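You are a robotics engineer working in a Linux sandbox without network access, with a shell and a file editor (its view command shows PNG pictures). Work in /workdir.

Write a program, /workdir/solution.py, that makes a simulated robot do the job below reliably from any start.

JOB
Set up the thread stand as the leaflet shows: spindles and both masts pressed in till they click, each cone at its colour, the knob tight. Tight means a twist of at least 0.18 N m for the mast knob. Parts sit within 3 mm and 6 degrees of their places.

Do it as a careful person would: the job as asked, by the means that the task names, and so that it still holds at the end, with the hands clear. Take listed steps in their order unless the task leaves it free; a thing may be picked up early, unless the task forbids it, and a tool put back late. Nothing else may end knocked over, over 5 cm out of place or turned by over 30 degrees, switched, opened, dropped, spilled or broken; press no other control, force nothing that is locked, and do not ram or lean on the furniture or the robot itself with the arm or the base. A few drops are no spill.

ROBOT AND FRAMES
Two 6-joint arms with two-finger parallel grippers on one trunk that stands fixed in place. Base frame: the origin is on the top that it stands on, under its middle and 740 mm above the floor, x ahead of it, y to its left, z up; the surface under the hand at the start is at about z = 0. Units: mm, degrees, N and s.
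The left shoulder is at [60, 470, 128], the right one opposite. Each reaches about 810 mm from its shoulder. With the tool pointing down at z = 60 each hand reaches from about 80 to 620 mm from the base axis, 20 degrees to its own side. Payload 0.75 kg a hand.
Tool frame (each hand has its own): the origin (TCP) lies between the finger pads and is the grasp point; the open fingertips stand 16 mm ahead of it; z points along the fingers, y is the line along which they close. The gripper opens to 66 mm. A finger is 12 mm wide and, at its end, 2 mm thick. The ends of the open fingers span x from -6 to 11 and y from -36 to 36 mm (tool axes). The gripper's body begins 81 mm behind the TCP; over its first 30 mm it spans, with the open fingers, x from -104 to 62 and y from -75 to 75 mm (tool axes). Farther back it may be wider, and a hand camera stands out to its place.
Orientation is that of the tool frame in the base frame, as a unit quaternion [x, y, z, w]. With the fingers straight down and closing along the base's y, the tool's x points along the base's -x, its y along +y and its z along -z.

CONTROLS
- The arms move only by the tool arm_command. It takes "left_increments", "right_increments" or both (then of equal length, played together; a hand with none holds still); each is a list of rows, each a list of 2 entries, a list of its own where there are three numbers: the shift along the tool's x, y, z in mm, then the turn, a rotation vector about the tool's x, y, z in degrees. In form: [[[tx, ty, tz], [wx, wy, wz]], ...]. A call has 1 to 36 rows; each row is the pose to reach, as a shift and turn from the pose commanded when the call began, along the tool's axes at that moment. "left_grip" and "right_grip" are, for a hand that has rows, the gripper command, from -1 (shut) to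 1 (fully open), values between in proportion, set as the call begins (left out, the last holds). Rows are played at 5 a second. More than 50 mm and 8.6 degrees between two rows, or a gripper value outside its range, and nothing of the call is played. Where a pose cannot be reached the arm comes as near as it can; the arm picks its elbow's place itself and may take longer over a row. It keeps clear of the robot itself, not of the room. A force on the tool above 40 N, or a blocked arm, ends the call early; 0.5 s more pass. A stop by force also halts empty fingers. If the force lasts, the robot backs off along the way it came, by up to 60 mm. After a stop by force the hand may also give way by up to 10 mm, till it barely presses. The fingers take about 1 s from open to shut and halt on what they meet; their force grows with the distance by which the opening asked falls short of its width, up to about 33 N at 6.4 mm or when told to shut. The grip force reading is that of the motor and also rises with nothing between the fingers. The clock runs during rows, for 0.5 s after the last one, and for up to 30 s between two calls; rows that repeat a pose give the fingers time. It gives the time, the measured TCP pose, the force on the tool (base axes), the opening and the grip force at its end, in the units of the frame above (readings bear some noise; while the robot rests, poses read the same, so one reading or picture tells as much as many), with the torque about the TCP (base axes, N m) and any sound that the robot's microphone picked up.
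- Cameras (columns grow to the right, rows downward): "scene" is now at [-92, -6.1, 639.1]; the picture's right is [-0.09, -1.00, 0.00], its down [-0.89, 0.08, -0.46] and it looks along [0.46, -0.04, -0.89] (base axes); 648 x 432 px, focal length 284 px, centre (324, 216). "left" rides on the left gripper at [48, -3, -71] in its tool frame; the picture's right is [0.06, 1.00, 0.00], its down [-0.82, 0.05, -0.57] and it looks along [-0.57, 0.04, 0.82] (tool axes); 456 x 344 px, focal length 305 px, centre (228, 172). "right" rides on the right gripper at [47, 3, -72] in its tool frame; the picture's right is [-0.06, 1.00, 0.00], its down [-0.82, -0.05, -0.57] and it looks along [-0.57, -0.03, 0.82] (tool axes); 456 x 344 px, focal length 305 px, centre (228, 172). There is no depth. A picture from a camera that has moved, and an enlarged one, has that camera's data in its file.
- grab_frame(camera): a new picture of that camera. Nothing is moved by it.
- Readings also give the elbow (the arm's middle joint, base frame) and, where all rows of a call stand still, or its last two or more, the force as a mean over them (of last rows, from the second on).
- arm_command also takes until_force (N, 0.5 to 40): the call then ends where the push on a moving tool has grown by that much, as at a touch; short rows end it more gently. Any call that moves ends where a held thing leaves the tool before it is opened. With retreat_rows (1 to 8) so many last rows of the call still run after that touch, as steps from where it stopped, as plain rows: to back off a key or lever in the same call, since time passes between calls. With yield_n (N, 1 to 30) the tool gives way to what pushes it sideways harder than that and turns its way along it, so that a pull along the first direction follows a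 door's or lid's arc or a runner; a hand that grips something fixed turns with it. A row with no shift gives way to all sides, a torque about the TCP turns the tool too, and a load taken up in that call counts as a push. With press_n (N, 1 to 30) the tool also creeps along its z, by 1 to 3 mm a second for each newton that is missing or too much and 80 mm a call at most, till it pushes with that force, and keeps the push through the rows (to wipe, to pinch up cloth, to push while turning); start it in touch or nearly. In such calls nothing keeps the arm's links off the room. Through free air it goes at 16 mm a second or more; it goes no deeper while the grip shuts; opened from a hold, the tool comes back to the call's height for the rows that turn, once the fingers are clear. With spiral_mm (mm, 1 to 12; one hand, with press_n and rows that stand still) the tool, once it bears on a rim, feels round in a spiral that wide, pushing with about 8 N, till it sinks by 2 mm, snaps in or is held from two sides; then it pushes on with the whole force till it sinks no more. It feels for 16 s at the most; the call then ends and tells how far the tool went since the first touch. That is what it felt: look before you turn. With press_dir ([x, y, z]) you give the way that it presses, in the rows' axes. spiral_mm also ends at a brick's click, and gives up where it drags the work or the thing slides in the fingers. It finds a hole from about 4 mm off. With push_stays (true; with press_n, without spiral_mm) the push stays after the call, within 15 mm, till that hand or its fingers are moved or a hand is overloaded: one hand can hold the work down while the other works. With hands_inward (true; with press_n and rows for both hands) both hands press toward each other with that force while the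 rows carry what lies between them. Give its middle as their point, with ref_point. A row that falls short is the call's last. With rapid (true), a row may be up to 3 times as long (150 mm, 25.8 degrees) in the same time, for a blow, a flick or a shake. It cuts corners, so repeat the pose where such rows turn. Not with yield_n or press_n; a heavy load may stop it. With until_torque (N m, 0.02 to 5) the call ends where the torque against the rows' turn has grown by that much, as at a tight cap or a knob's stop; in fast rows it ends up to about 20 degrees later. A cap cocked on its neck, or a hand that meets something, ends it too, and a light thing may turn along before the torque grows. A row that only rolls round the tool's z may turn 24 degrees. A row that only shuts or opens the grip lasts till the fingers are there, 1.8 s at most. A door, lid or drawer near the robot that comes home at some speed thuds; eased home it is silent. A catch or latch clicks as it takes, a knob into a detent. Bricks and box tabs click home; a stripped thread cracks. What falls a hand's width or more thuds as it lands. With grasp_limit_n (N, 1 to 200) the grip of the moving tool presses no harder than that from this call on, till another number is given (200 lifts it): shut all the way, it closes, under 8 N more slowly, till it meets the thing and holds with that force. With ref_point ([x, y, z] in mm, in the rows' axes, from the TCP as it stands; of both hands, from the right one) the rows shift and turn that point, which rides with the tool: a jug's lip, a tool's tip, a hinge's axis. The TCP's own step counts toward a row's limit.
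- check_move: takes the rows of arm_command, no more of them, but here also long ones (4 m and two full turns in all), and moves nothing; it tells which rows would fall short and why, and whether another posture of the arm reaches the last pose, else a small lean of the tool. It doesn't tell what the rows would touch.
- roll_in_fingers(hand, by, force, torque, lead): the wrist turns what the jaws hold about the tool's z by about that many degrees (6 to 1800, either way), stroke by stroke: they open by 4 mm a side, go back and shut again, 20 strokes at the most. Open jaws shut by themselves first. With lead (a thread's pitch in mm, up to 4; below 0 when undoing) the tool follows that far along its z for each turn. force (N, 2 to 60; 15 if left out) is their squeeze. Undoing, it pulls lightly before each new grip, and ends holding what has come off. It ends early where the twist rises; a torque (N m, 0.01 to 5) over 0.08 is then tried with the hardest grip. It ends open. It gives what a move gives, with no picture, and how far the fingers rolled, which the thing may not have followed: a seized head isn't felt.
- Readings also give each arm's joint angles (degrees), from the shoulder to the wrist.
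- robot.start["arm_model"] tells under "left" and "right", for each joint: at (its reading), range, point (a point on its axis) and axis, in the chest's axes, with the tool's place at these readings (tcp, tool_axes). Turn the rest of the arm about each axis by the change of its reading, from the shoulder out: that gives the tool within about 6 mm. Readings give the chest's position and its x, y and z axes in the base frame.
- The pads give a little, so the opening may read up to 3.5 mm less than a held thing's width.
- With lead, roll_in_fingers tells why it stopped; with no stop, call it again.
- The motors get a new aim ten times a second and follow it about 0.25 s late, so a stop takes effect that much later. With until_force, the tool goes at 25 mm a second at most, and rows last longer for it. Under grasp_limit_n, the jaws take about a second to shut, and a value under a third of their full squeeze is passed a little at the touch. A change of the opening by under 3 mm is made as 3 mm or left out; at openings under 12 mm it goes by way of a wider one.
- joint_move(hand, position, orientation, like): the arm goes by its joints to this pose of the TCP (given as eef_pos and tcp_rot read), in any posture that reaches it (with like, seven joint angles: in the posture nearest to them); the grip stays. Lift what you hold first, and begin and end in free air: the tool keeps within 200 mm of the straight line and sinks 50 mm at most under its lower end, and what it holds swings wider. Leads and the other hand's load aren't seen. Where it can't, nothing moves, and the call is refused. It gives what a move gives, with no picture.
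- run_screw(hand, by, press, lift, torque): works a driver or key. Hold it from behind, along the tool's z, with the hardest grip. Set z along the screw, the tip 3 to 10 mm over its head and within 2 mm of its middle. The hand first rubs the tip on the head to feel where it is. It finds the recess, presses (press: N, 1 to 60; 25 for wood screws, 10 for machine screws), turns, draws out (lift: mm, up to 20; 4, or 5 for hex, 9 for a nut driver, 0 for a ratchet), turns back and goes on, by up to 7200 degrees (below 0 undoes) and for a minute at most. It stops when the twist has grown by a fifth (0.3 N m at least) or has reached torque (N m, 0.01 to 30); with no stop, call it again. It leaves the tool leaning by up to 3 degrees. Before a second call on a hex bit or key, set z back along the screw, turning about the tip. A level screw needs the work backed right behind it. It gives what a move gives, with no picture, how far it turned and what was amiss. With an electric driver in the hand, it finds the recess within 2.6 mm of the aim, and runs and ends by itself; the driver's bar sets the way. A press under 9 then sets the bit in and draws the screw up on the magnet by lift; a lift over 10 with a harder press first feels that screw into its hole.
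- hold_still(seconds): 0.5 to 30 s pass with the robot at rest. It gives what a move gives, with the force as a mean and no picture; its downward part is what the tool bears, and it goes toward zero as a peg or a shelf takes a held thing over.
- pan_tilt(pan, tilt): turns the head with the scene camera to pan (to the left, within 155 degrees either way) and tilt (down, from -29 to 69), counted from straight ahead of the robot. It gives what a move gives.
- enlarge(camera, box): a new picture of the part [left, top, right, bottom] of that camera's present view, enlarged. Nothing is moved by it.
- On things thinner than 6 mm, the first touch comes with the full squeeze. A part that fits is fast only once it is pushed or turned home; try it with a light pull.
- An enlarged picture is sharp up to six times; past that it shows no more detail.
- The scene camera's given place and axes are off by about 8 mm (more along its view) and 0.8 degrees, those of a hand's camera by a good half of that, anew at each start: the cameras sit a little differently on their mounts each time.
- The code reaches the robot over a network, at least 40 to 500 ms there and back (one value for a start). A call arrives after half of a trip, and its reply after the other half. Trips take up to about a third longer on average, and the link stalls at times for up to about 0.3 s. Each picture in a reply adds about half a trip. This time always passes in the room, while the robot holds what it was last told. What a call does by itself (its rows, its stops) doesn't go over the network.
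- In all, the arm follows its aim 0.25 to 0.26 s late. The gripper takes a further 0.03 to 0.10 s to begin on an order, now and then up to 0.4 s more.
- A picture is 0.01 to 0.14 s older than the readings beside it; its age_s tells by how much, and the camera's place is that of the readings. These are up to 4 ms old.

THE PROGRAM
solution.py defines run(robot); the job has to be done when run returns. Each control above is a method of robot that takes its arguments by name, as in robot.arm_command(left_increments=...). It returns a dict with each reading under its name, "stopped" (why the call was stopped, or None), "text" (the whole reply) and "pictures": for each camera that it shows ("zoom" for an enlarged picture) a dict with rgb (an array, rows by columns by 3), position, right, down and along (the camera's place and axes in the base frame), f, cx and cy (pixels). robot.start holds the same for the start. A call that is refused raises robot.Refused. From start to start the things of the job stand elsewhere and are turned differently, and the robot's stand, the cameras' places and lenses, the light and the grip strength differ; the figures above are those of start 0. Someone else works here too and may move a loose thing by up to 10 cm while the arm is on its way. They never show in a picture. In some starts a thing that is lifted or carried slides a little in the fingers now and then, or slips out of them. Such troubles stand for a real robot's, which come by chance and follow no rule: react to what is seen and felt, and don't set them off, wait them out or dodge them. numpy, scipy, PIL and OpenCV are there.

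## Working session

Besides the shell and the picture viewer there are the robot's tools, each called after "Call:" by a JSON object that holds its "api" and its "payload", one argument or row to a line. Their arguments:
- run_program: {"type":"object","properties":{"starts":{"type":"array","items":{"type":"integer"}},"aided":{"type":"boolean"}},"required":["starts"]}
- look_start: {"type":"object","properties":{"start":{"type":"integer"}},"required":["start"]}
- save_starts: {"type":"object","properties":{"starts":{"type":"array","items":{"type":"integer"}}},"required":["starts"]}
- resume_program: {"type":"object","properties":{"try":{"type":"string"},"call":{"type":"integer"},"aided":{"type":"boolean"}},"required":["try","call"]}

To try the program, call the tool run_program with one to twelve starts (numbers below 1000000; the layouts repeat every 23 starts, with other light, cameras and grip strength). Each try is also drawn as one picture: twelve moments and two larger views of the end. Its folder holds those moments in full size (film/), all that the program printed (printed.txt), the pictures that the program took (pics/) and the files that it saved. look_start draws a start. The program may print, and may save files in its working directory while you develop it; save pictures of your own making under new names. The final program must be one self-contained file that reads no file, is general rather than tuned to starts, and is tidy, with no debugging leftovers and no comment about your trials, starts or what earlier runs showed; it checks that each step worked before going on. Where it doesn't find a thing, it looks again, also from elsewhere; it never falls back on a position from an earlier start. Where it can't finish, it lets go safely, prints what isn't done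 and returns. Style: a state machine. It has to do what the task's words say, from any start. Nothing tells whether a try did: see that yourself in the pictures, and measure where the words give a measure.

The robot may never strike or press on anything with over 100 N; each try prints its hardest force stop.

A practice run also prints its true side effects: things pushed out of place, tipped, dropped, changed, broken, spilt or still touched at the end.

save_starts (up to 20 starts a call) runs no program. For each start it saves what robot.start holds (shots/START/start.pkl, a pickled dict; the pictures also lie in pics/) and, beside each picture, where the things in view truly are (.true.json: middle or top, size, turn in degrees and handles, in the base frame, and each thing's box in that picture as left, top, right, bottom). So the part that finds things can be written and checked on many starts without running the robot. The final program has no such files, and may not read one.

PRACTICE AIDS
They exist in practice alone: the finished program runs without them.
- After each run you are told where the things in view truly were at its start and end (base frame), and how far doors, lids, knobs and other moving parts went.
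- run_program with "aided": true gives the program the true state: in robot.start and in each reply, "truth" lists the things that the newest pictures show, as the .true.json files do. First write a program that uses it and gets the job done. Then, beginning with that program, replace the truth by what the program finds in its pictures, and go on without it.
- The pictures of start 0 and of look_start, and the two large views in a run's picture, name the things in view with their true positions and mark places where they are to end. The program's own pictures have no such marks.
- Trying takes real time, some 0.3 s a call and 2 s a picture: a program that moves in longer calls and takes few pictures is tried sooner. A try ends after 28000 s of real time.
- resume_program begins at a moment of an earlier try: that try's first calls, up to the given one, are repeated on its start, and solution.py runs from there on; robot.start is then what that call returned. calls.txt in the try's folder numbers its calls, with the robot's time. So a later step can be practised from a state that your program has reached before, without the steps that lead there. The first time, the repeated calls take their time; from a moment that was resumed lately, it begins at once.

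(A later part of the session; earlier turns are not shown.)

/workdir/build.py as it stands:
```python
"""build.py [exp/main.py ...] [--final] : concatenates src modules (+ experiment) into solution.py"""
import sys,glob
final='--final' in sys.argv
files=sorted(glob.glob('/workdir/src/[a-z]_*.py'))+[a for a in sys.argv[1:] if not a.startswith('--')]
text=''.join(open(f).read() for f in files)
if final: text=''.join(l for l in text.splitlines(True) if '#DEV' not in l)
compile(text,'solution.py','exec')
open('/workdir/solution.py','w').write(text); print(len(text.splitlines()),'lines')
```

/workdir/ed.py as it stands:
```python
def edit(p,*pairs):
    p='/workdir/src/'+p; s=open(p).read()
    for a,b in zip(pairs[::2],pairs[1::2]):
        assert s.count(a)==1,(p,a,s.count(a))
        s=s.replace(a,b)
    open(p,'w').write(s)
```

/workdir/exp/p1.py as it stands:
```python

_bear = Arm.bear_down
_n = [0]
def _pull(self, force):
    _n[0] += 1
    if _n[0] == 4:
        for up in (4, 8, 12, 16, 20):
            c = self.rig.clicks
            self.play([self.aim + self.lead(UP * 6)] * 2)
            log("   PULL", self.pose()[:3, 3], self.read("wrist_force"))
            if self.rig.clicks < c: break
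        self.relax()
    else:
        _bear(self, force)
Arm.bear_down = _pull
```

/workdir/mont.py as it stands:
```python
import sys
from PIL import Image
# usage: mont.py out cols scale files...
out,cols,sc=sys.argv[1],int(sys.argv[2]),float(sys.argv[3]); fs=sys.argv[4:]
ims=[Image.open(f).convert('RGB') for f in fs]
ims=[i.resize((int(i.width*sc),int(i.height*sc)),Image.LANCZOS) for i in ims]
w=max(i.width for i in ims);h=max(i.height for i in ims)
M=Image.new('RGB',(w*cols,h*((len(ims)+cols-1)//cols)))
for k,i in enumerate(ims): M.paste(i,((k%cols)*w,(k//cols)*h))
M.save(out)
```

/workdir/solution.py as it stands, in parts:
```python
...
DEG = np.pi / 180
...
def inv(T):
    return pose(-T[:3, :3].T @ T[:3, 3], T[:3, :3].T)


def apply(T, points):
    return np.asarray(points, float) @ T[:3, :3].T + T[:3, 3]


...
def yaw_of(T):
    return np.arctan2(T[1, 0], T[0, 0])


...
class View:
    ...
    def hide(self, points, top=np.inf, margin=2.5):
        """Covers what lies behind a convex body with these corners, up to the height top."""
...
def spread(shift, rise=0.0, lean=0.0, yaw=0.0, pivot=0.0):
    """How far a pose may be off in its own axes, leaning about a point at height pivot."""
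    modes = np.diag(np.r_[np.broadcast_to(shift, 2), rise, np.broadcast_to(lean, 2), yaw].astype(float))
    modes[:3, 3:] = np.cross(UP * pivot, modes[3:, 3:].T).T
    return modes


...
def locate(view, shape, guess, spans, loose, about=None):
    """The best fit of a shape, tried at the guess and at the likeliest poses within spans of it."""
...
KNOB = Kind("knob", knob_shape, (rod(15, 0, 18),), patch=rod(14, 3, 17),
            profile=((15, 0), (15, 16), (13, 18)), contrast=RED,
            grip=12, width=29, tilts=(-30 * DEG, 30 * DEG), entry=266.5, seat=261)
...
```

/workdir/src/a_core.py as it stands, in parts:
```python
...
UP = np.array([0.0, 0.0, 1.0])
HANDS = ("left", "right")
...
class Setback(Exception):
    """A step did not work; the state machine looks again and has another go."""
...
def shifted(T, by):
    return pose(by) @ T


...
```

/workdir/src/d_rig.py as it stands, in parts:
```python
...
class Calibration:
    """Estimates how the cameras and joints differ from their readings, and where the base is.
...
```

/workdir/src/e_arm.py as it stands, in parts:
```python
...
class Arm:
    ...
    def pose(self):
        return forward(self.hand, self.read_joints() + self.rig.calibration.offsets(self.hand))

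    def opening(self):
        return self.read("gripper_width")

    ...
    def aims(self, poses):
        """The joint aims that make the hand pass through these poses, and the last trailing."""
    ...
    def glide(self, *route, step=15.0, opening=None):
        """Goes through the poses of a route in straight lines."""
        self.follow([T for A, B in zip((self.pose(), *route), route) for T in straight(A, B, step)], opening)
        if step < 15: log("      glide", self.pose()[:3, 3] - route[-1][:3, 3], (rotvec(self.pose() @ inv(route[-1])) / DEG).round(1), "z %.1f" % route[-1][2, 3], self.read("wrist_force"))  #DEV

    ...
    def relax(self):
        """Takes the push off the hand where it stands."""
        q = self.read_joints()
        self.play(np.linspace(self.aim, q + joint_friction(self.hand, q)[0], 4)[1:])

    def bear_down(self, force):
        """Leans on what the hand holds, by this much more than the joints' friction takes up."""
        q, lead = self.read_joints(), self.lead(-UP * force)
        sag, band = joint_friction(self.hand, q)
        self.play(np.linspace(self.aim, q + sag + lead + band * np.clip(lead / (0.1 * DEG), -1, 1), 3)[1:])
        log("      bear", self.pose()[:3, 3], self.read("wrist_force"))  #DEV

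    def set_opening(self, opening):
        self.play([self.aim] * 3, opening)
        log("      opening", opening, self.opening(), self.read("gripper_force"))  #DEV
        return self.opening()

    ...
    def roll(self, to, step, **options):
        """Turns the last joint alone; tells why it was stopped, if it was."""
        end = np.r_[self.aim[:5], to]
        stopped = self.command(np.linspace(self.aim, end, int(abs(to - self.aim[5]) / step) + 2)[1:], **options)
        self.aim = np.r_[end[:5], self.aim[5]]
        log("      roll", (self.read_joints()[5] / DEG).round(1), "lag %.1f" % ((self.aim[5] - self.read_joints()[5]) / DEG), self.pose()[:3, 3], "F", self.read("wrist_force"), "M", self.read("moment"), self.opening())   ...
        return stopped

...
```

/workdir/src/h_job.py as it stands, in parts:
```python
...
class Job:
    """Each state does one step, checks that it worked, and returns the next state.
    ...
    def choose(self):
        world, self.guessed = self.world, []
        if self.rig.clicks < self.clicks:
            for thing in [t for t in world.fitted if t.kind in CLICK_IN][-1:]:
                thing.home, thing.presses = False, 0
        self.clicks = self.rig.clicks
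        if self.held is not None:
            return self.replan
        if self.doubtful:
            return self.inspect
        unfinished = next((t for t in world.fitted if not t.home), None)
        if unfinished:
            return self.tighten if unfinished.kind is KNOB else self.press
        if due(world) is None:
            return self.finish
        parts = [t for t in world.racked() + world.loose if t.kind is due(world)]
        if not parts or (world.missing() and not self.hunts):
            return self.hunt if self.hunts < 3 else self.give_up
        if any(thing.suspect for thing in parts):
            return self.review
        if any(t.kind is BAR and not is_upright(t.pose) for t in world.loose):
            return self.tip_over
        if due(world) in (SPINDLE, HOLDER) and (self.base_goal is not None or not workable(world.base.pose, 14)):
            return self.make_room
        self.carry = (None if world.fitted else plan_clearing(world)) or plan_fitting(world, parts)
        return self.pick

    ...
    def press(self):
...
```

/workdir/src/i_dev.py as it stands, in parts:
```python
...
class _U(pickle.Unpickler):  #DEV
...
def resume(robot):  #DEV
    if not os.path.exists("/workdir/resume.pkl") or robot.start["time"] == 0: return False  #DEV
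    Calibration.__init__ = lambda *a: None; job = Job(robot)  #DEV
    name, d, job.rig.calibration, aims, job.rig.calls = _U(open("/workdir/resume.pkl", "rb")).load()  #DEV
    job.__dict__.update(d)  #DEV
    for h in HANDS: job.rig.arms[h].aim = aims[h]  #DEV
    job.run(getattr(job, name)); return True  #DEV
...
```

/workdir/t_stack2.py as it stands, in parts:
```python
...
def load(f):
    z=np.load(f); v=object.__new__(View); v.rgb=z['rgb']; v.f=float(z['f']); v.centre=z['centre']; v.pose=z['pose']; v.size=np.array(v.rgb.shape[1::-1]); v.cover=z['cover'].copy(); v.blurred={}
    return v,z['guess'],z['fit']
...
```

Call:
{"api": "resume_program", "payload": {
  "try": "056_start165",
  "call": 592
}}

```text
start 165: the program ran to its end; ended at 1345 s after 71 calls; force stops 0; side effects: none; picture: runs/059_start165/film.png
truly, at the start (base frame, mm): thread stand base middle [367.0, 70.0, 20.0], turned 93.0 degrees; cone holder middle [82.0, -250.0, 16.0], turned -122.0 degrees; overlock cone middle [318.0, 311.0, 48.0], turned -11.0 degrees; cone holder middle [138.0, -54.0, 16.0], turned -88.0 degrees; overlock cone middle [171.0, 254.0, 48.0], turned 131.0 degrees; cone holder middle [488.0, -454.0, 16.0], turned 68.0 degrees; overlock cone middle [356.0, 428.0, 48.0], turned 18.0 degrees; cone holder middle [541.0, -251.0, 16.0], turned 62.0 degrees; overlock cone middle [203.0, 371.0, 48.0], turned 53.0 degrees; thread guide bar middle [237.0, -10.0, 7.0], turned -89.0 degrees; spindle middle [306.0, -164.0, 59.0], turned -59.0 degrees; spindle middle [326.0, -197.0, 59.0], turned -59.0 degrees; spindle middle [346.0, -229.0, 59.0], turned -59.0 degrees; spindle middle [365.0, -262.0, 59.0], turned -59.0 degrees; lower mast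 middle [386.0, -296.0, 83.0], turned -59.0 degrees; mast extension middle [243.0, -232.0, 58.0], turned -53.0 degrees
truly, at the end (base frame, mm): thread stand base middle [204.0, -51.0, 20.0], turned 48.0 degrees; overlock cone middle [103.0, -155.0, 75.0], turned -129.0 degrees; overlock cone middle [160.0, -93.0, 75.0], turned 179.0 degrees; overlock cone middle [242.0, -5.0, 75.0], turned -47.0 degrees; overlock cone middle [300.0, 58.0, 75.0], turned 85.0 degrees; thread guide bar middle [201.0, -49.0, 248.0], turned -132.0 degrees; lower mast middle [201.0, -48.0, 90.0], turned -42.0 degrees; mast extension middle [201.0, -48.0, 209.0], turned -42.0 degrees; mast knob middle [201.0, -48.0, 264.0], turned 152.0 degrees; spindle block middle [344.0, -233.0, 13.0], turned -58.0 degrees; leaflet middle [570.0, 224.0, 133.0], turned -86.0 degrees
The thread stand is set up.
```

```bash
cd /workdir && cut -c1-150 runs/059_start165/log.txt | grep -v "opening" | sed -n 14,42p
```

```text
      glide [-0.04 -0.26 -1.57] [-0. -0.  0.] z 281.0 [-1.7, -4.9, -2.7]
      bear [208.06 -54.91 279.66] [0.4, 4.9, 14.0]
      roll 149.2 lag 0.8 [206.9  -54.68 278.65] F [1.0, 2.3, 8.8] M [-0.15, 0.11, 0.06] 28.0
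      roll -149.5 lag -0.5 [207.56 -54.74 276.75] F [-0.1, -0.3, 0.0] M [0.03, -0.03, -0.01] 44.0
      glide [ 0.89  1.13 -1.36] [-0.  -0.2  0.3] z 281.0 [-3.2, -6.0, -3.2]
   PULL [209.24 -54.13 280.07] [-2.0, -4.2, -8.1]
   PULL [209.19 -54.09 280.04] [-2.7, -5.6, -13.8]
   PULL [209.2  -53.89 280.16] [-1.3, -2.5, -9.1]
   PULL [209.21 -53.8  280.18] [-1.0, -2.7, -12.6]
   PULL [209.28 -53.49 280.25] [-0.6, -0.6, -7.4]
      roll 149.3 lag 0.7 [207.14 -53.96 279.41] F [-1.5, 0.8, -1.6] M [-0.18, 0.22, 0.06] 28.4
      roll -149.3 lag -0.7 [207.53 -54.05 278.55] F [0.9, 0.6, 0.7] M [-0.07, 0.02, 0.0] 43.6
      glide [ 0.44 -0.68  1.67] [ 0.2 -0.   0.5] z 281.0 [1.4, 3.7, 2.1]
      bear [208.19 -55.34 282.72] [-0.8, -2.4, 3.7]
      roll 149.8 lag 0.2 [207.31 -55.47 281.63] F [-2.4, -0.4, 3.3] M [-0.01, 0.2, 0.04] 28.8
      roll -148.8 lag -1.2 [207.19 -55.11 280.37] F [-0.5, 0.2, 0.1] M [0.05, -0.04, -0.01] 43.6
      bear [207.57 -54.95 280.36] [1.1, 1.8, 14.3]
      roll 150.0 lag -0.0 [207.19 -55.55 279.3 ] F [-1.2, -2.7, 1.3] M [0.0, 0.03, 0.04] 28.4
      roll -148.8 lag -1.2 [206.62 -55.01 278.62] F [0.4, 1.0, 1.3] M [-0.04, 0.01, 0.0] 44.4
      glide [-0.44  0.35 -2.12] [-0.3 -0.2 -0. ] z 281.0 [-1.2, -5.0, -3.9]
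      bear [207.59 -54.86 278.56] [-1.6, -3.4, 0.3]
      roll 149.8 lag 0.2 [206.8  -54.62 277.49] F [0.3, 1.9, 9.4] M [-0.05, 0.25, 0.05] 28.8
      roll -149.3 lag -0.7 [206.67 -54.27 276.55] F [0.7, -2.2, -1.3] M [0.07, -0.02, -0.03] 43.6
      glide [-0.71  0.51 -3.21] [-0.3 -0.2 -0.2] z 281.0 [-1.2, 0.4, -2.0]
      glide [ 0.38 -0.49  2.96] [ 0.2  0.1 -0.4] z 281.0 [-1.0, -0.8, -3.8]
      glide [ 0.73  0.2  -2.2 ] [-0.1 -0.1  0.1] z 281.0 [1.8, 5.4, 2.8]
      bear [208.53 -54.84 278.65] [1.2, 4.0, 13.8]
      #656 arm_command ['stopped in row 10 (right hand): the torque grew by the amount asked; the commanded pose is now the measured one']
      roll -62.4 lag 0.0 [208.47 -55.98 278.17] F [0.5, 2.4, 6.1] M [-0.12, 0.08, -0.39] 28.8
```

```bash
cd /workdir && sed -i 's/self.play(\[self.aim + self.lead(UP \* 6)\] \* 2)/self.glide(shifted(self.pose(), UP * up), step=4)/' exp/p1.py && python3 build.py exp/p1.py
```

```text
2759 lines
```

Call:
{"api": "resume_program", "payload": {
  "try": "056_start165",
  "call": 592
}}

```text
start 165: the program ran to its end; ended at 1349 s after 69 calls; force stops 0; side effects: none; picture: runs/060_start165/film.png
truly, at the start (base frame, mm): thread stand base middle [367.0, 70.0, 20.0], turned 93.0 degrees; cone holder middle [82.0, -250.0, 16.0], turned -122.0 degrees; overlock cone middle [318.0, 311.0, 48.0], turned -11.0 degrees; cone holder middle [138.0, -54.0, 16.0], turned -88.0 degrees; overlock cone middle [171.0, 254.0, 48.0], turned 131.0 degrees; cone holder middle [488.0, -454.0, 16.0], turned 68.0 degrees; overlock cone middle [356.0, 428.0, 48.0], turned 18.0 degrees; cone holder middle [541.0, -251.0, 16.0], turned 62.0 degrees; overlock cone middle [203.0, 371.0, 48.0], turned 53.0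 degrees; thread guide bar middle [237.0, -10.0, 7.0], turned -89.0 degrees; spindle middle [306.0, -164.0, 59.0], turned -59.0 degrees; spindle middle [326.0, -197.0, 59.0], turned -59.0 degrees; spindle middle [346.0, -229.0, 59.0], turned -59.0 degrees; spindle middle [365.0, -262.0, 59.0], turned -59.0 degrees; lower mast middle [386.0, -296.0, 83.0], turned -59.0 degrees; mast extension middle [243.0, -232.0, 58.0], turned -53.0 degrees
truly, at the end (base frame, mm): thread stand base middle [204.0, -51.0, 20.0], turned 48.0 degrees; overlock cone middle [104.0, -156.0, 75.0], turned -129.0 degrees; overlock cone middle [160.0, -93.0, 75.0], turned 179.0 degrees; overlock cone middle [240.0, -4.0, 75.0], turned -57.0 degrees; overlock cone middle [300.0, 58.0, 75.0], turned 85.0 degrees; thread guide bar middle [202.0, -49.0, 248.0], turned -132.0 degrees; lower mast middle [202.0, -49.0, 90.0], turned -42.0 degrees; mast extension middle [202.0, -49.0, 209.0], turned -42.0 degrees; mast knob middle [202.0, -49.0, 264.0], turned 171.0 degrees; spindle block middle [344.0, -233.0, 13.0], turned -58.0 degrees; leaflet middle [570.0, 224.0, 133.0], turned -86.0 degrees
The thread stand is set up.
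```

```bash
cd /workdir && cut -c1-150 runs/060_start165/log.txt | grep -v "opening" | sed -n 14,42p
```

```text
      glide [ 0.36 -1.15 -1.91] [-0.2 -0.1  0.4] z 281.0 [-2.7, -4.8, -3.0]
      bear [207.76 -55.54 278.96] [1.1, 3.4, 11.9]
      roll 149.5 lag 0.5 [207.6  -55.4  278.04] F [-0.4, -0.5, 4.8] M [0.04, 0.03, 0.03] 28.0
      roll -149.4 lag -0.6 [208.11 -55.28 278.16] F [1.7, 3.3, 2.6] M [-0.09, 0.04, -0.04] 44.0
      glide [ 0.53  0.33 -1.59] [-0.1 -0.1  0.4] z 281.0 [-2.0, -5.6, -4.2]
      glide [ 0.07  0.85 -3.92] [-0.6  0.2  0. ] z 283.7 [-3.4, -6.9, -3.6]
   PULL [208.43 -53.8  279.83] [-3.4, -6.9, -3.6]
      glide [-0.1   0.12 -7.9 ] [-1.1  0.4  0. ] z 287.8 [-2.8, -10.0, -5.7]
   PULL [208.33 -53.68 279.93] [-2.8, -10.0, -5.7]
      glide [  0.1    0.51 -11.79] [-1.9  0.7  0. ] z 291.9 [-3.5, -12.3, -10.5]
   PULL [208.43 -53.16 280.14] [-3.5, -12.3, -10.5]
      glide [ -0.38   0.9  -15.69] [-2.3  0.9  0.1] z 296.1 [-5.6, -12.9, -15.9]
   PULL [208.05 -52.26 280.45] [-5.6, -12.9, -15.9]
      glide [  0.1    3.3  -18.31] [-2.7  1.   0.1] z 300.4 [-5.6, -12.8, -19.6]
   PULL [208.15 -48.96 282.14] [-5.6, -12.8, -19.6]
      roll 149.2 lag 0.8 [208.71 -52.31 283.12] F [0.7, -3.2, 5.7] M [-0.19, 0.27, 0.04] 28.8
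      roll -149.5 lag -0.5 [209.44 -52.61 283.8 ] F [0.3, 0.2, -1.0] M [0.0, -0.01, 0.0] 43.6
      glide [ 0.2   0.25 -1.1 ] [-0.1 -0.1  0.2] z 281.0 [1.5, 5.4, 3.5]
      bear [208.41 -54.67 279.9 ] [1.2, 0.7, 6.8]
      roll 149.1 lag 0.9 [207.99 -54.8  278.99] F [0.6, 3.7, 12.5] M [-0.26, 0.14, 0.02] 28.4
      roll -149.3 lag -0.7 [208.48 -55.67 277.05] F [-1.1, -2.2, -1.3] M [0.1, -0.03, -0.04] 44.4
      glide [-0.3  -0.73 -1.21] [-0.  -0.2  0.5] z 281.0 [-1.0, -3.7, -1.7]
      bear [208.2  -55.17 279.95] [-0.4, -1.5, 4.7]
      roll 149.9 lag 0.1 [207.86 -55.23 279.3 ] F [-0.4, -1.4, 2.9] M [-0.02, 0.14, 0.0] 28.4
      roll -149.2 lag -0.8 [207.95 -55.03 281.07] F [0.4, 1.7, 1.5] M [-0.05, 0.01, -0.02] 43.6
      bear [208.37 -55.3  280.99] [0.2, -1.9, -0.5]
      roll 149.9 lag 0.1 [207.75 -54.88 280.29] F [-0.1, 1.1, 10.2] M [-0.21, 0.26, 0.04] 28.8
      roll -149.1 lag -0.9 [207.96 -54.34 282.49] F [1.0, 4.1, 1.6] M [-0.07, 0.03, 0.02] 43.6
      bear [208.19 -55.41 282.3 ] [0.5, -0.6, 4.3]
```

```bash
cd /workdir && cat > exp/p2.py <<'EOF'

def run(robot):
    Calibration.__init__ = lambda *a: None; job = Job(robot)
    name, d, job.rig.calibration, aims, job.rig.calls = _U(open("/workdir/resume.pkl", "rb")).load()
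    job.__dict__.update(d)
    for h in HANDS: job.rig.arms[h].aim = aims[h]
    tr = [t for t in pickle.load(open("/workdir/runs/056_start165/trace.pkl", "rb")) if t[-1] == 612][0]
    job.rig.arms["right"].aim = tr[2][-1]
    job.rig.calls, job.clicks, job.doubtful, job.busy = 612, 1, job.world.fitted[-1], "right"
    job.run(job.recover)
EOF
python3 build.py exp/p2.py; grep -n "^ *61[0-3]\b" runs/056_start165/calls.txt | cut -c1-200
```

```text
2754 lines
610:610 1227.1 s arm_command
611:611 1228.9 s arm_command
612:612 1234.8 s arm_command
613:613 1236.5 s arm_command
```

Call:
{"api": "resume_program", "payload": {
  "try": "056_start165",
  "call": 612
}}

```text
start 165: the program ran to its end; ended at 1517 s after 167 calls; force stops 0; side effects: none; picture: runs/061_start165/film.png
truly, at the start (base frame, mm): thread stand base middle [367.0, 70.0, 20.0], turned 93.0 degrees; cone holder middle [82.0, -250.0, 16.0], turned -122.0 degrees; overlock cone middle [318.0, 311.0, 48.0], turned -11.0 degrees; cone holder middle [138.0, -54.0, 16.0], turned -88.0 degrees; overlock cone middle [171.0, 254.0, 48.0], turned 131.0 degrees; cone holder middle [488.0, -454.0, 16.0], turned 68.0 degrees; overlock cone middle [356.0, 428.0, 48.0], turned 18.0 degrees; cone holder middle [541.0, -251.0, 16.0], turned 62.0 degrees; overlock cone middle [203.0, 371.0, 48.0], turned 53.0 degrees; thread guide bar middle [237.0, -10.0, 7.0], turned -89.0 degrees; spindle middle [306.0, -164.0, 59.0], turned -59.0 degrees; spindle middle [326.0, -197.0, 59.0], turned -59.0 degrees; spindle middle [346.0, -229.0, 59.0], turned -59.0 degrees; spindle middle [365.0, -262.0, 59.0], turned -59.0 degrees; lower mast middle [386.0, -296.0, 83.0], turned -59.0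 degrees; mast extension middle [243.0, -232.0, 58.0], turned -53.0 degrees
truly, at the end (base frame, mm): thread stand base middle [204.0, -51.0, 20.0], turned 48.0 degrees; overlock cone middle [103.0, -155.0, 75.0], turned -129.0 degrees; overlock cone middle [160.0, -93.0, 75.0], turned 179.0 degrees; overlock cone middle [242.0, -4.0, 75.0], turned -41.0 degrees; overlock cone middle [300.0, 58.0, 75.0], turned 85.0 degrees; thread guide bar middle [353.0, -117.0, 32.0], turned -126.0 degrees; lower mast middle [201.0, -48.0, 90.0], turned -42.0 degrees; mast extension middle [319.0, -96.0, 23.0], turned -63.0 degrees; mast knob middle [368.0, -126.0, 36.0], turned 36.0 degrees; spindle block middle [343.0, -235.0, 13.0], turned -58.0 degrees; leaflet middle [570.0, 224.0, 133.0], turned -86.0 degrees
inspect: the knob is not in its place
press: the mast extension did not click
press: the mast extension did not click
press: the mast extension did not click
press: the mast extension did not click
press: the mast extension did not click
press: the mast extension did not click
press: the mast extension did not click
press: the mast extension did not click
Not done: 1 x mast extension, 1 x knob
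```

```bash
cd /workdir && cut -c1-170 runs/061_start165/log.txt | grep -v "   seen" | head -70; ls runs/061_start165/dbg | grep jpg | head -20
```

```text
== #612 recover t=1235
      opening 44.0 44.0 0.1
      #615 arm_command ['heard: thud, thud']
      glide [ 0.31  1.35 -0.73] [-0.4  0.2 -0.1] z 333.4 [-2.2, -4.9, -5.7]
== #615 survey t=1240
== #622 choose t=1245
== #622 inspect t=1245
   #624 placed_knob q=0.06 n=6 d [-0.   0.7 -0.2  0.  -0.  -0. ] at [207.2 -55.5 260.8]
   #626 placed_knob q=0.14 n=10 d [ 2.3 -3.6  0.6  0.   0.  -0. ] at [211.9 -56.7 261.6]
SETBACK inspect the knob is not in its place
== #626 recover t=1256
      opening 66 66.0 0.0
== #628 survey t=1260
== #635 choose t=1264
== #635 press t=1264
press mast extension right
      glide [ 1.7  -0.46  0.23] [-0.2 -0.1 -0.1] z 291.8 [2.2, 5.9, 3.7]
      glide [ 1.64 -0.05 -0.18] [-0.3 -0.  -0.1] z 286.8 [2.1, 5.0, 2.5]
      press 12 [-0.41 -0.58 -5.05] F [0.8, 2.9, 1.9]
      press 18 [-0.89 -2.58 -8.85] F [-0.3, -1.0, -0.7]
      press 23 [ -0.09  -1.5  -27.75] F [-0.1, -0.4, 1.2]
      glide [ 0.76 -0.31  0.13] [-0.1  0.1 -0.2] z 299.8 [0.5, -0.2, -1.4]
SETBACK press the mast extension did not click
== #643 recover t=1285
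      opening 30 30.0 0.0
== #645 survey t=1289
== #652 choose t=1293
== #652 inspect t=1293
   #654 placed_extension q=0.56 n=14 d [-0.4 -0.1 -0.5  0.  -0.3  0.1] at [207.4 -56.3 151. ]
== #654 choose t=1301
== #654 press t=1301
press mast extension right
      glide [ 1.73  0.86 -1.84] [-0.1 -0.  -0.1] z 291.8 [2.0, 5.9, 3.5]
      glide [ 1.8   0.21 -0.91] [-0.2 -0.  -0.1] z 286.8 [1.9, 5.1, 3.5]
      press 12 [-0.98  0.42 -3.87] F [0.5, 3.8, 2.5]
      press 18 [-1.15 -0.94 -6.82] F [0.8, 1.1, 2.2]
      press 23 [ -0.25  -1.16 -22.42] F [-0.4, 0.9, 2.1]
      glide [ 0.55  0.87 -1.79] [-0.3 -0.1  0.1] z 299.8 [0.0, -0.1, -2.2]
SETBACK press the mast extension did not click
== #662 recover t=1315
      opening 30 30.0 0.0
== #664 survey t=1319
== #671 choose t=1323
== #671 inspect t=1323
   #673 placed_extension q=0.55 n=14 d [-1.2 -1.6  0.1  0.   0.1  0.1] at [207.8 -58.2 151.6]
== #673 choose t=1331
== #673 press t=1331
press mast extension right
      glide [ 0.63  1.03 -0.51] [ 0.3 -0.2  0. ] z 291.8 [2.0, 4.9, 3.5]
      glide [0.23 0.31 0.44] [ 0.3 -0.1  0.1] z 286.8 [1.9, 4.4, 2.5]
      press 12 [ 0.25 -1.03 -1.71] F [0.4, 1.0, -0.4]
      press 18 [ 1.61 -2.62 -8.76] F [-0.6, 0.6, 0.7]
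      press 23 [  0.67  -0.8  -26.1 ] F [0.9, 1.6, 1.6]
      glide [-0.61 -0.25 -0.34] [-0.3  0.1 -0. ] z 299.8 [0.2, -0.5, -2.6]
SETBACK press the mast extension did not click
== #681 recover t=1348
      opening 30 30.0 0.1
== #683 survey t=1351
== #690 choose t=1356
== #690 inspect t=1356
   #692 placed_extension q=0.57 n=14 d [ 0.3  0.   0.  -0.   0.1 -0. ] at [207.9 -58.  151.5]
== #692 choose t=1364
== #692 press t=1364
press mast extension right
      glide [ 0.19 -0.09  0.46] [-0.2 -0.1 -0.1] z 291.8 [2.4, 4.7, 4.2]
      glide [0.14 0.25 0.62] [-0.2 -0.   0. ] z 286.8 [2.8, 6.4, 3.1]
      press 12 [ 1.17  0.05 -3.73] F [1.2, 2.7, 0.6]
      press 18 [  2.21  -2.71 -11.13] F [1.4, 2.2, 1.6]
      press 23 [  1.92  -0.89 -23.25] F [-0.3, 1.8, 2.0]
      glide [-0.36 -1.37  3.22] [ 0.2 -0.   0.2] z 299.8 [0.4, 1.9, 0.0]
0624_placed_knob.jpg
0626_placed_knob.jpg
0654_placed_extension.jpg
0673_placed_extension.jpg
0692_placed_extension.jpg
0711_placed_extension.jpg
0730_placed_extension.jpg
0749_placed_extension.jpg
0768_placed_extension.jpg
```

View /workdir/runs/061_start165/film.png

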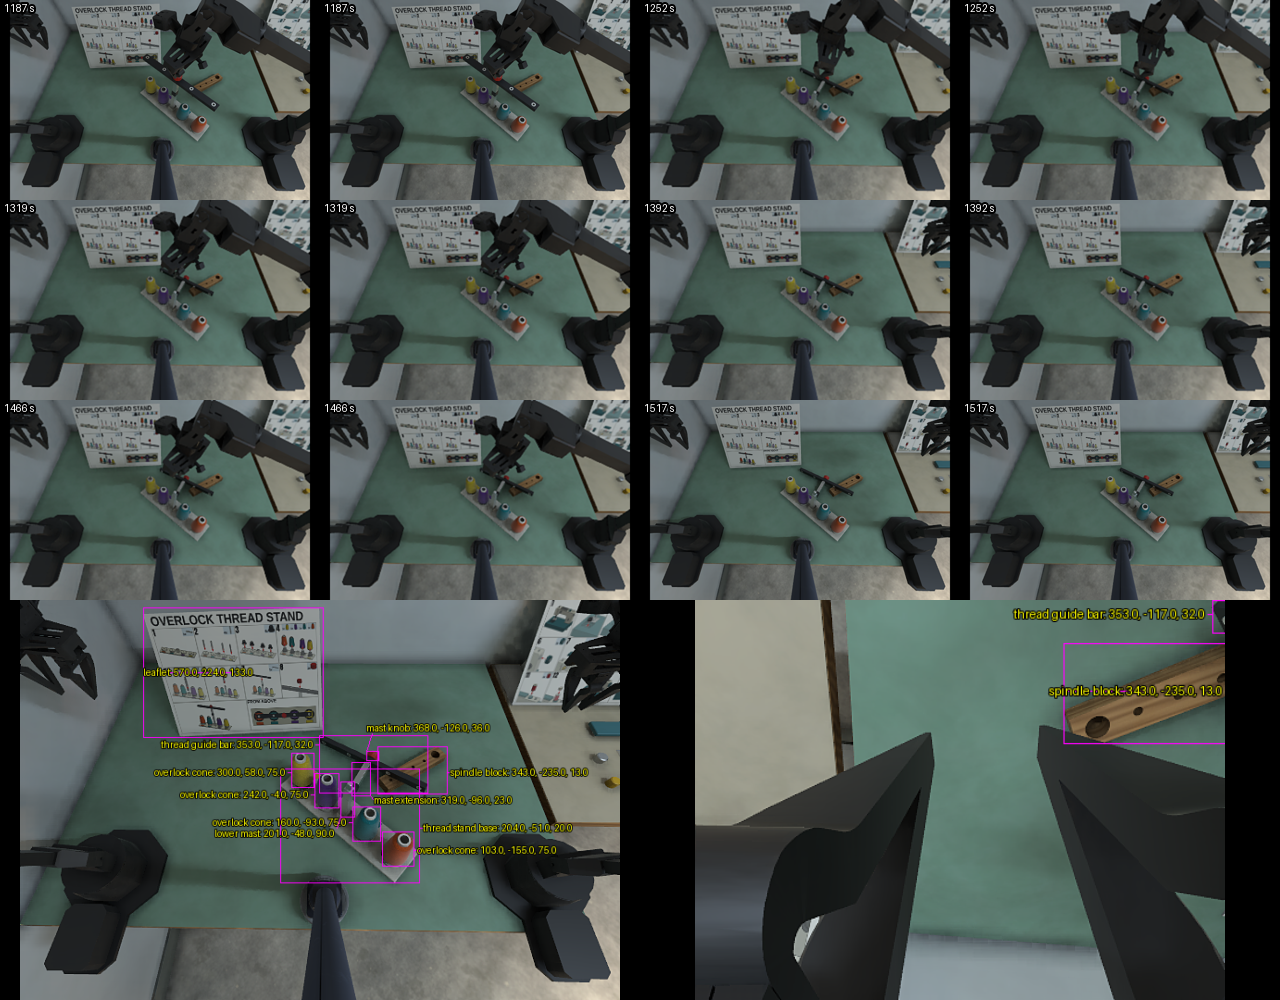

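```bash
cd /workdir && python3 - <<'EOF'
from ed import edit
edit('h_job.py','''            if self.rig.clicks < self.clicks:
                raise Setback("the masts have come apart")
''','''            if self.rig.clicks < self.clicks and not arm.press():
                raise Setback("the masts have come apart")
''')
EOF
cat > exp/p2.py <<'EOF'

def run(robot):
    Calibration.__init__ = lambda *a: None; job = Job(robot)
    name, d, job.rig.calibration, aims, job.rig.calls = _U(open("/workdir/resume.pkl", "rb")).load()
    job.__dict__.update(d)
    for h in HANDS: job.rig.arms[h].aim = aims[h]
    tr = [t for t in pickle.load(open("/workdir/runs/056_start165/trace.pkl", "rb")) if t[-1] == 612][0]
    arm = job.rig.arms["right"]; arm.aim = tr[2][-1]
    job.rig.calls, job.clicks, job.doubtful, job.busy = 612, 0, job.world.fitted[-1], "right"
    print("pressed", arm.press(), arm.opening())
    job.clicks = job.rig.clicks
    arm.relax(); arm.set_opening(44); arm.glide(shifted(arm.pose(), UP * 22), step=8)
    job.run(job.tighten)
EOF
python3 build.py exp/p2.py
```

```text
2757 lines
```

Call:
{"api": "resume_program", "payload": {
  "try": "056_start165",
  "call": 612
}}

```text
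start 165: the program ran to its end; ended at 1368 s after 61 calls; force stops 1, the hardest at 44 N; side effects: none; picture: runs/062_start165/film.png
truly, at the start (base frame, mm): thread stand base middle [367.0, 70.0, 20.0], turned 93.0 degrees; cone holder middle [82.0, -250.0, 16.0], turned -122.0 degrees; overlock cone middle [318.0, 311.0, 48.0], turned -11.0 degrees; cone holder middle [138.0, -54.0, 16.0], turned -88.0 degrees; overlock cone middle [171.0, 254.0, 48.0], turned 131.0 degrees; cone holder middle [488.0, -454.0, 16.0], turned 68.0 degrees; overlock cone middle [356.0, 428.0, 48.0], turned 18.0 degrees; cone holder middle [541.0, -251.0, 16.0], turned 62.0 degrees; overlock cone middle [203.0, 371.0, 48.0], turned 53.0 degrees; thread guide bar middle [237.0, -10.0, 7.0], turned -89.0 degrees; spindle middle [306.0, -164.0, 59.0], turned -59.0 degrees; spindle middle [326.0, -197.0, 59.0], turned -59.0 degrees; spindle middle [346.0, -229.0, 59.0], turned -59.0 degrees; spindle middle [365.0, -262.0, 59.0], turned -59.0 degrees; lower mast middle [386.0, -296.0, 83.0], turned -59.0 degrees; mast extension middle [243.0, -232.0, 58.0], turned -53.0 degrees
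truly, at the end (base frame, mm): thread stand base middle [204.0, -51.0, 20.0], turned 48.0 degrees; overlock cone middle [103.0, -155.0, 75.0], turned -129.0 degrees; overlock cone middle [160.0, -93.0, 75.0], turned 179.0 degrees; overlock cone middle [241.0, -3.0, 75.0], turned -48.0 degrees; overlock cone middle [300.0, 58.0, 75.0], turned 85.0 degrees; thread guide bar middle [201.0, -49.0, 249.0], turned -139.0 degrees; lower mast middle [201.0, -49.0, 90.0], turned -42.0 degrees; mast extension middle [201.0, -48.0, 210.0], turned -44.0 degrees; mast knob middle [201.0, -49.0, 265.0], turned 145.0 degrees; spindle block middle [344.0, -233.0, 13.0], turned -58.0 degrees; leaflet middle [570.0, 224.0, 133.0], turned -86.0 degrees
pressed False 28.0
The thread stand is set up.
```

```bash
cd /workdir && cut -c1-170 runs/062_start165/log.txt | grep -v "   seen" | head -24; grep -n "pop\|thud" runs/056_start165/log.txt; grep -n "" runs/056_start165/printed.txt | head; ls runs/056_start165 runs/062_start165; tail -3 runs/062_start165/calls.txt
```

```text
      press 12 [ 0.01  0.03 -0.39] F [0.2, 1.1, 1.1]
      press 18 [ 0.07  0.75 -4.53] F [0.2, 2.8, 15.5]
      press 23 [-0.41  0.41 -4.73] F [-0.9, 0.3, 14.3]
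      press 27 [-0.31 -0.13 -6.23] F [-1.5, 0.8, 21.0]
      press 31 [-0.83  0.46 -7.25] F [-0.2, 4.6, 32.5]
      press 34 [-0.9   0.43 -8.21] F [-0.5, 4.4, 31.0]
      press 36 [-0.78  0.32 -8.91] F [-0.4, 3.0, 30.7]
      press 38 [ -0.78   0.18 -12.1 ] F [-2.2, -1.1, 27.2]
      #621 arm_command ['stopped in row 6 (right hand): the force on the tool passed its limit at 44 N (the readings are from after the stop); the commanded pose is now t
      press 39 [ -0.96   0.17 -12.8 ] F [0.2, 1.0, 1.8]
      opening 44 44.0 0.1
      glide [-0.54 -1.65  6.64] [ 1.  -0.2 -0.1] z 296.2 [-1.9, -5.6, -3.3]
== #625 tighten t=1259
   #627 knob q=0.77 n=50 d [ 0.6  0.1  0.2 -0.  -0.   0. ] at [208.1 -55.4 261.2]
      roll -149.3 lag -0.7 [208.55 -56.11 299.03] F [-2.4, -3.3, -2.5] M [0.06, 0.0, -0.04] 47.2
      glide [-0.66 -1.72  7.02] [ 1.1 -0.2  0.6] z 289.0 [2.5, 5.8, 3.6]
      glide [-1.46 -0.24  4.35] [ 0.7 -0.1  0.2] z 284.0 [1.1, 2.4, 2.5]
      glide [ 0.05 -0.    0.21] [ 0.1  0.1 -0.1] z 281.0 [0.6, 1.1, 2.9]
      opening 0 28.4 32.8
      bear [209.26 -56.22 280.69] [2.0, 4.8, 13.8]
      roll 149.4 lag 0.6 [207.07 -55.04 279.35] F [-1.2, -0.1, 2.0] M [0.29, 0.0, 0.03] 28.0
      opening 44 44.0 0.2
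      roll -149.2 lag -0.8 [206.58 -55.87 279.98] F [-0.1, -0.4, -0.7] M [0.03, 0.01, 0.03] 44.0
      opening 0 28.8 32.9
678:      #612 arm_command ['heard: pop']
1:pick: the cone holder is not where it was
2:The thread stand is set up.
runs/056_start165:
calls.txt
dbg
film
film.png
log.txt
pics
printed.txt
solution.py
st
trace.pkl

runs/062_start165:
calls.txt
dbg
film
film.png
log.txt
pics
printed.txt
solution.py
st
trace.pkl
671 1359.0 s arm_command
672 1360.9 s arm_command
673 1367.5 s arm_command
```

```bash
cd /workdir && cut -c1-170 runs/062_start165/log.txt | tail -18; cat > t_yaw.py <<'EOF'
import glob,sys,numpy as np
from solution import *
def load(f):
    z=np.load(f); v=object.__new__(View); v.rgb=z['rgb']; v.f=float(z['f']); v.centre=z['centre']; v.pose=z['pose']; v.size=np.array(v.rgb.shape[1::-1]); v.cover=z['cover'].copy(); v.blurred={}
    return v,z['guess'],z['fit']
_,gb,fb=load('runs/056_start165/dbg/0573_placed_bar.npz')
for f in ['runs/056_start165/dbg/0592_placed_knob.npz','runs/056_start165/dbg/0594_knob.npz','runs/062_start165/dbg/0627_knob.npz']:
    v,g,ft=load(f); v.cover[np.isfinite(v.cover)]=-np.inf; v.hide(apply(ft,KNOB.skin))
    fit=locate(v,bar_shape,gb,(3,3,0,0,0,0.14),spread(3,1,0.3*DEG,0.05))
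    print(f,fit.quality,fit.count,yaw_of(inv(gb)@fit.pose)/DEG)
EOF
python3 t_yaw.py; python3 mont.py view/m.png 2 1 runs/056_start165/dbg/0594_knob.jpg runs/062_start165/dbg/0627_knob.jpg
```

```text
      opening 0 28.8 32.5
      bear [207.34 -55.66 281.59] [0.1, -1.8, -0.2]
      #659 arm_command ['stopped in row 10 (right hand): the torque grew by the amount asked; the commanded pose is now the measured one']
      roll -54.9 lag 0.0 [207.4  -55.64 281.33] F [1.5, 2.1, 3.2] M [-0.09, 0.0, -0.3] 28.8
      roll -55.3 lag 1.4 [207.56 -55.75 281.33] F [-0.9, -1.0, 0.4] M [0.13, 0.03, -0.16] 28.8
      roll -54.9 lag 2.0 [207.52 -55.81 281.35] F [-1.1, -3.7, -0.4] M [0.1, 0.0, 0.02] 28.8
      roll -53.9 lag 2.0 [207.53 -55.9  281.5 ] F [-1.4, -3.3, 0.0] M [0.15, 0.0, 0.01] 28.8
      roll -52.9 lag 2.0 [207.48 -55.95 281.54] F [-1.3, -3.8, -0.1] M [0.12, -0.02, 0.0] 28.8
      roll -51.9 lag 2.0 [207.66 -55.25 281.31] F [-0.6, 0.8, 2.9] M [0.04, 0.03, -0.01] 28.8
      roll -50.9 lag 2.0 [207.54 -55.23 281.33] F [-0.6, -1.2, -0.5] M [0.01, 0.06, 0.06] 28.8
      roll -50.0 lag 2.1 [207.58 -55.31 281.36] F [-0.6, -0.3, -0.4] M [0.0, 0.08, 0.0] 28.8
      roll -49.0 lag 2.1 [207.47 -55.31 281.34] F [-1.4, -0.3, 0.6] M [0.09, 0.04, 0.04] 28.8
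      roll -48.4 lag 2.5 [207.31 -55.3  281.34] F [-0.3, -1.0, -0.1] M [0.06, 0.06, 0.07] 28.8
      roll -48.2 lag 3.3 [207.29 -55.37 281.34] F [1.1, -1.9, 0.2] M [0.03, 0.2, 0.37] 28.8
      opening 44 43.6 0.0
      glide [-0.74 -1.95  4.55] [ 0.4 -0.1  1.4] z 304.1 [-2.9, -5.2, -4.4]
== #672 choose t=1361
== #672 finish t=1361
runs/056_start165/dbg/0592_placed_knob.npz 1.0 95 0.0737100821065914
runs/056_start165/dbg/0594_knob.npz 0.8613861386138614 87 -0.04439970918441928
runs/062_start165/dbg/0627_knob.npz 0.7638194467130902 79 -4.193268638116908
```

View /workdir/view/m.png

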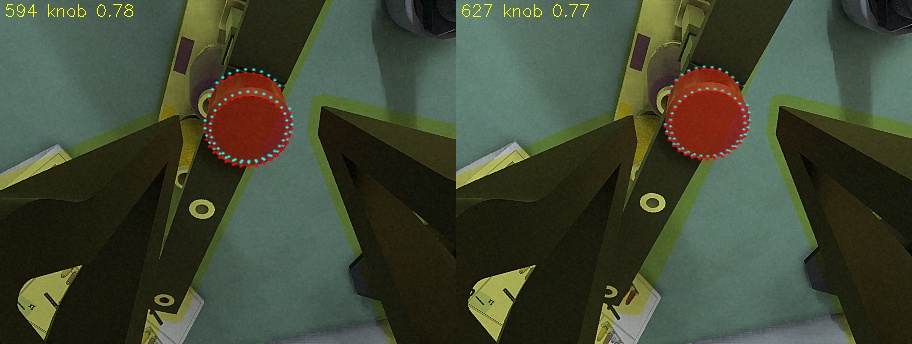

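```bash
cd /workdir && cat > exp/p2.py <<'EOF'

def run(robot):
    Calibration.__init__ = lambda *a: None; job = Job(robot)
    name, d, job.rig.calibration, aims, job.rig.calls = _U(open("/workdir/resume.pkl", "rb")).load()
    job.__dict__.update(d)
    for h in HANDS: job.rig.arms[h].aim = aims[h]
    tr = [t for t in pickle.load(open("/workdir/runs/056_start165/trace.pkl", "rb")) if t[-1] == 612][0]
    arm = job.rig.arms["right"]; arm.aim = tr[2][-1]
    job.rig.calls, job.clicks, job.doubtful, job.busy = 612, 0, job.world.fitted[-1], "right"
    arm.bear_down(2)
    arm.roll(arm.aim[5] - 4 * DEG, 2 * DEG)
    print("pressed", arm.press(), arm.opening(), job.rig.clicks)
    if not job.rig.clicks:
        arm.bear_down(18)
        for by in (-10, 20, -10):
            arm.roll(arm.aim[5] + by * DEG, DEG)
            print(job.rig.clicks)
    job.clicks = job.rig.clicks
    arm.relax(); arm.set_opening(44); arm.glide(shifted(arm.pose(), UP * 22), step=8)
EOF
python3 build.py exp/p2.py
```

```text
2763 lines
```

Call:
{"api": "resume_program", "payload": {
  "try": "056_start165",
  "call": 612
}}

```text
start 165: the program ran to its end; ended at 1272 s after 18 calls; force stops 1, the hardest at 40 N; side effects: none; picture: runs/063_start165/film.png
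truly, at the start (base frame, mm): thread stand base middle [367.0, 70.0, 20.0], turned 93.0 degrees; cone holder middle [82.0, -250.0, 16.0], turned -122.0 degrees; overlock cone middle [318.0, 311.0, 48.0], turned -11.0 degrees; cone holder middle [138.0, -54.0, 16.0], turned -88.0 degrees; overlock cone middle [171.0, 254.0, 48.0], turned 131.0 degrees; cone holder middle [488.0, -454.0, 16.0], turned 68.0 degrees; overlock cone middle [356.0, 428.0, 48.0], turned 18.0 degrees; cone holder middle [541.0, -251.0, 16.0], turned 62.0 degrees; overlock cone middle [203.0, 371.0, 48.0], turned 53.0 degrees; thread guide bar middle [237.0, -10.0, 7.0], turned -89.0 degrees; spindle middle [306.0, -164.0, 59.0], turned -59.0 degrees; spindle middle [326.0, -197.0, 59.0], turned -59.0 degrees; spindle middle [346.0, -229.0, 59.0], turned -59.0 degrees; spindle middle [365.0, -262.0, 59.0], turned -59.0 degrees; lower mast middle [386.0, -296.0, 83.0], turned -59.0 degrees; mast extension middle [243.0, -232.0, 58.0], turned -53.0 degrees
truly, at the end (base frame, mm): thread stand base middle [204.0, -51.0, 20.0], turned 48.0 degrees; overlock cone middle [103.0, -155.0, 75.0], turned -129.0 degrees; overlock cone middle [160.0, -93.0, 75.0], turned 179.0 degrees; overlock cone middle [242.0, -4.0, 75.0], turned -41.0 degrees; overlock cone middle [300.0, 58.0, 75.0], turned 85.0 degrees; thread guide bar middle [201.0, -49.0, 249.0], turned -130.0 degrees; spindle middle [161.0, -93.0, 56.0], turned 18.0 degrees; lower mast middle [201.0, -49.0, 90.0], turned -42.0 degrees; mast extension middle [201.0, -49.0, 210.0], turned -39.0 degrees; mast knob middle [201.0, -49.0, 269.0], turned 4.0 degrees; spindle block middle [344.0, -233.0, 13.0], turned -58.0 degrees; leaflet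 middle [570.0, 224.0, 133.0], turned -86.0 degrees
pressed False 28.0 0
0
0
0
```

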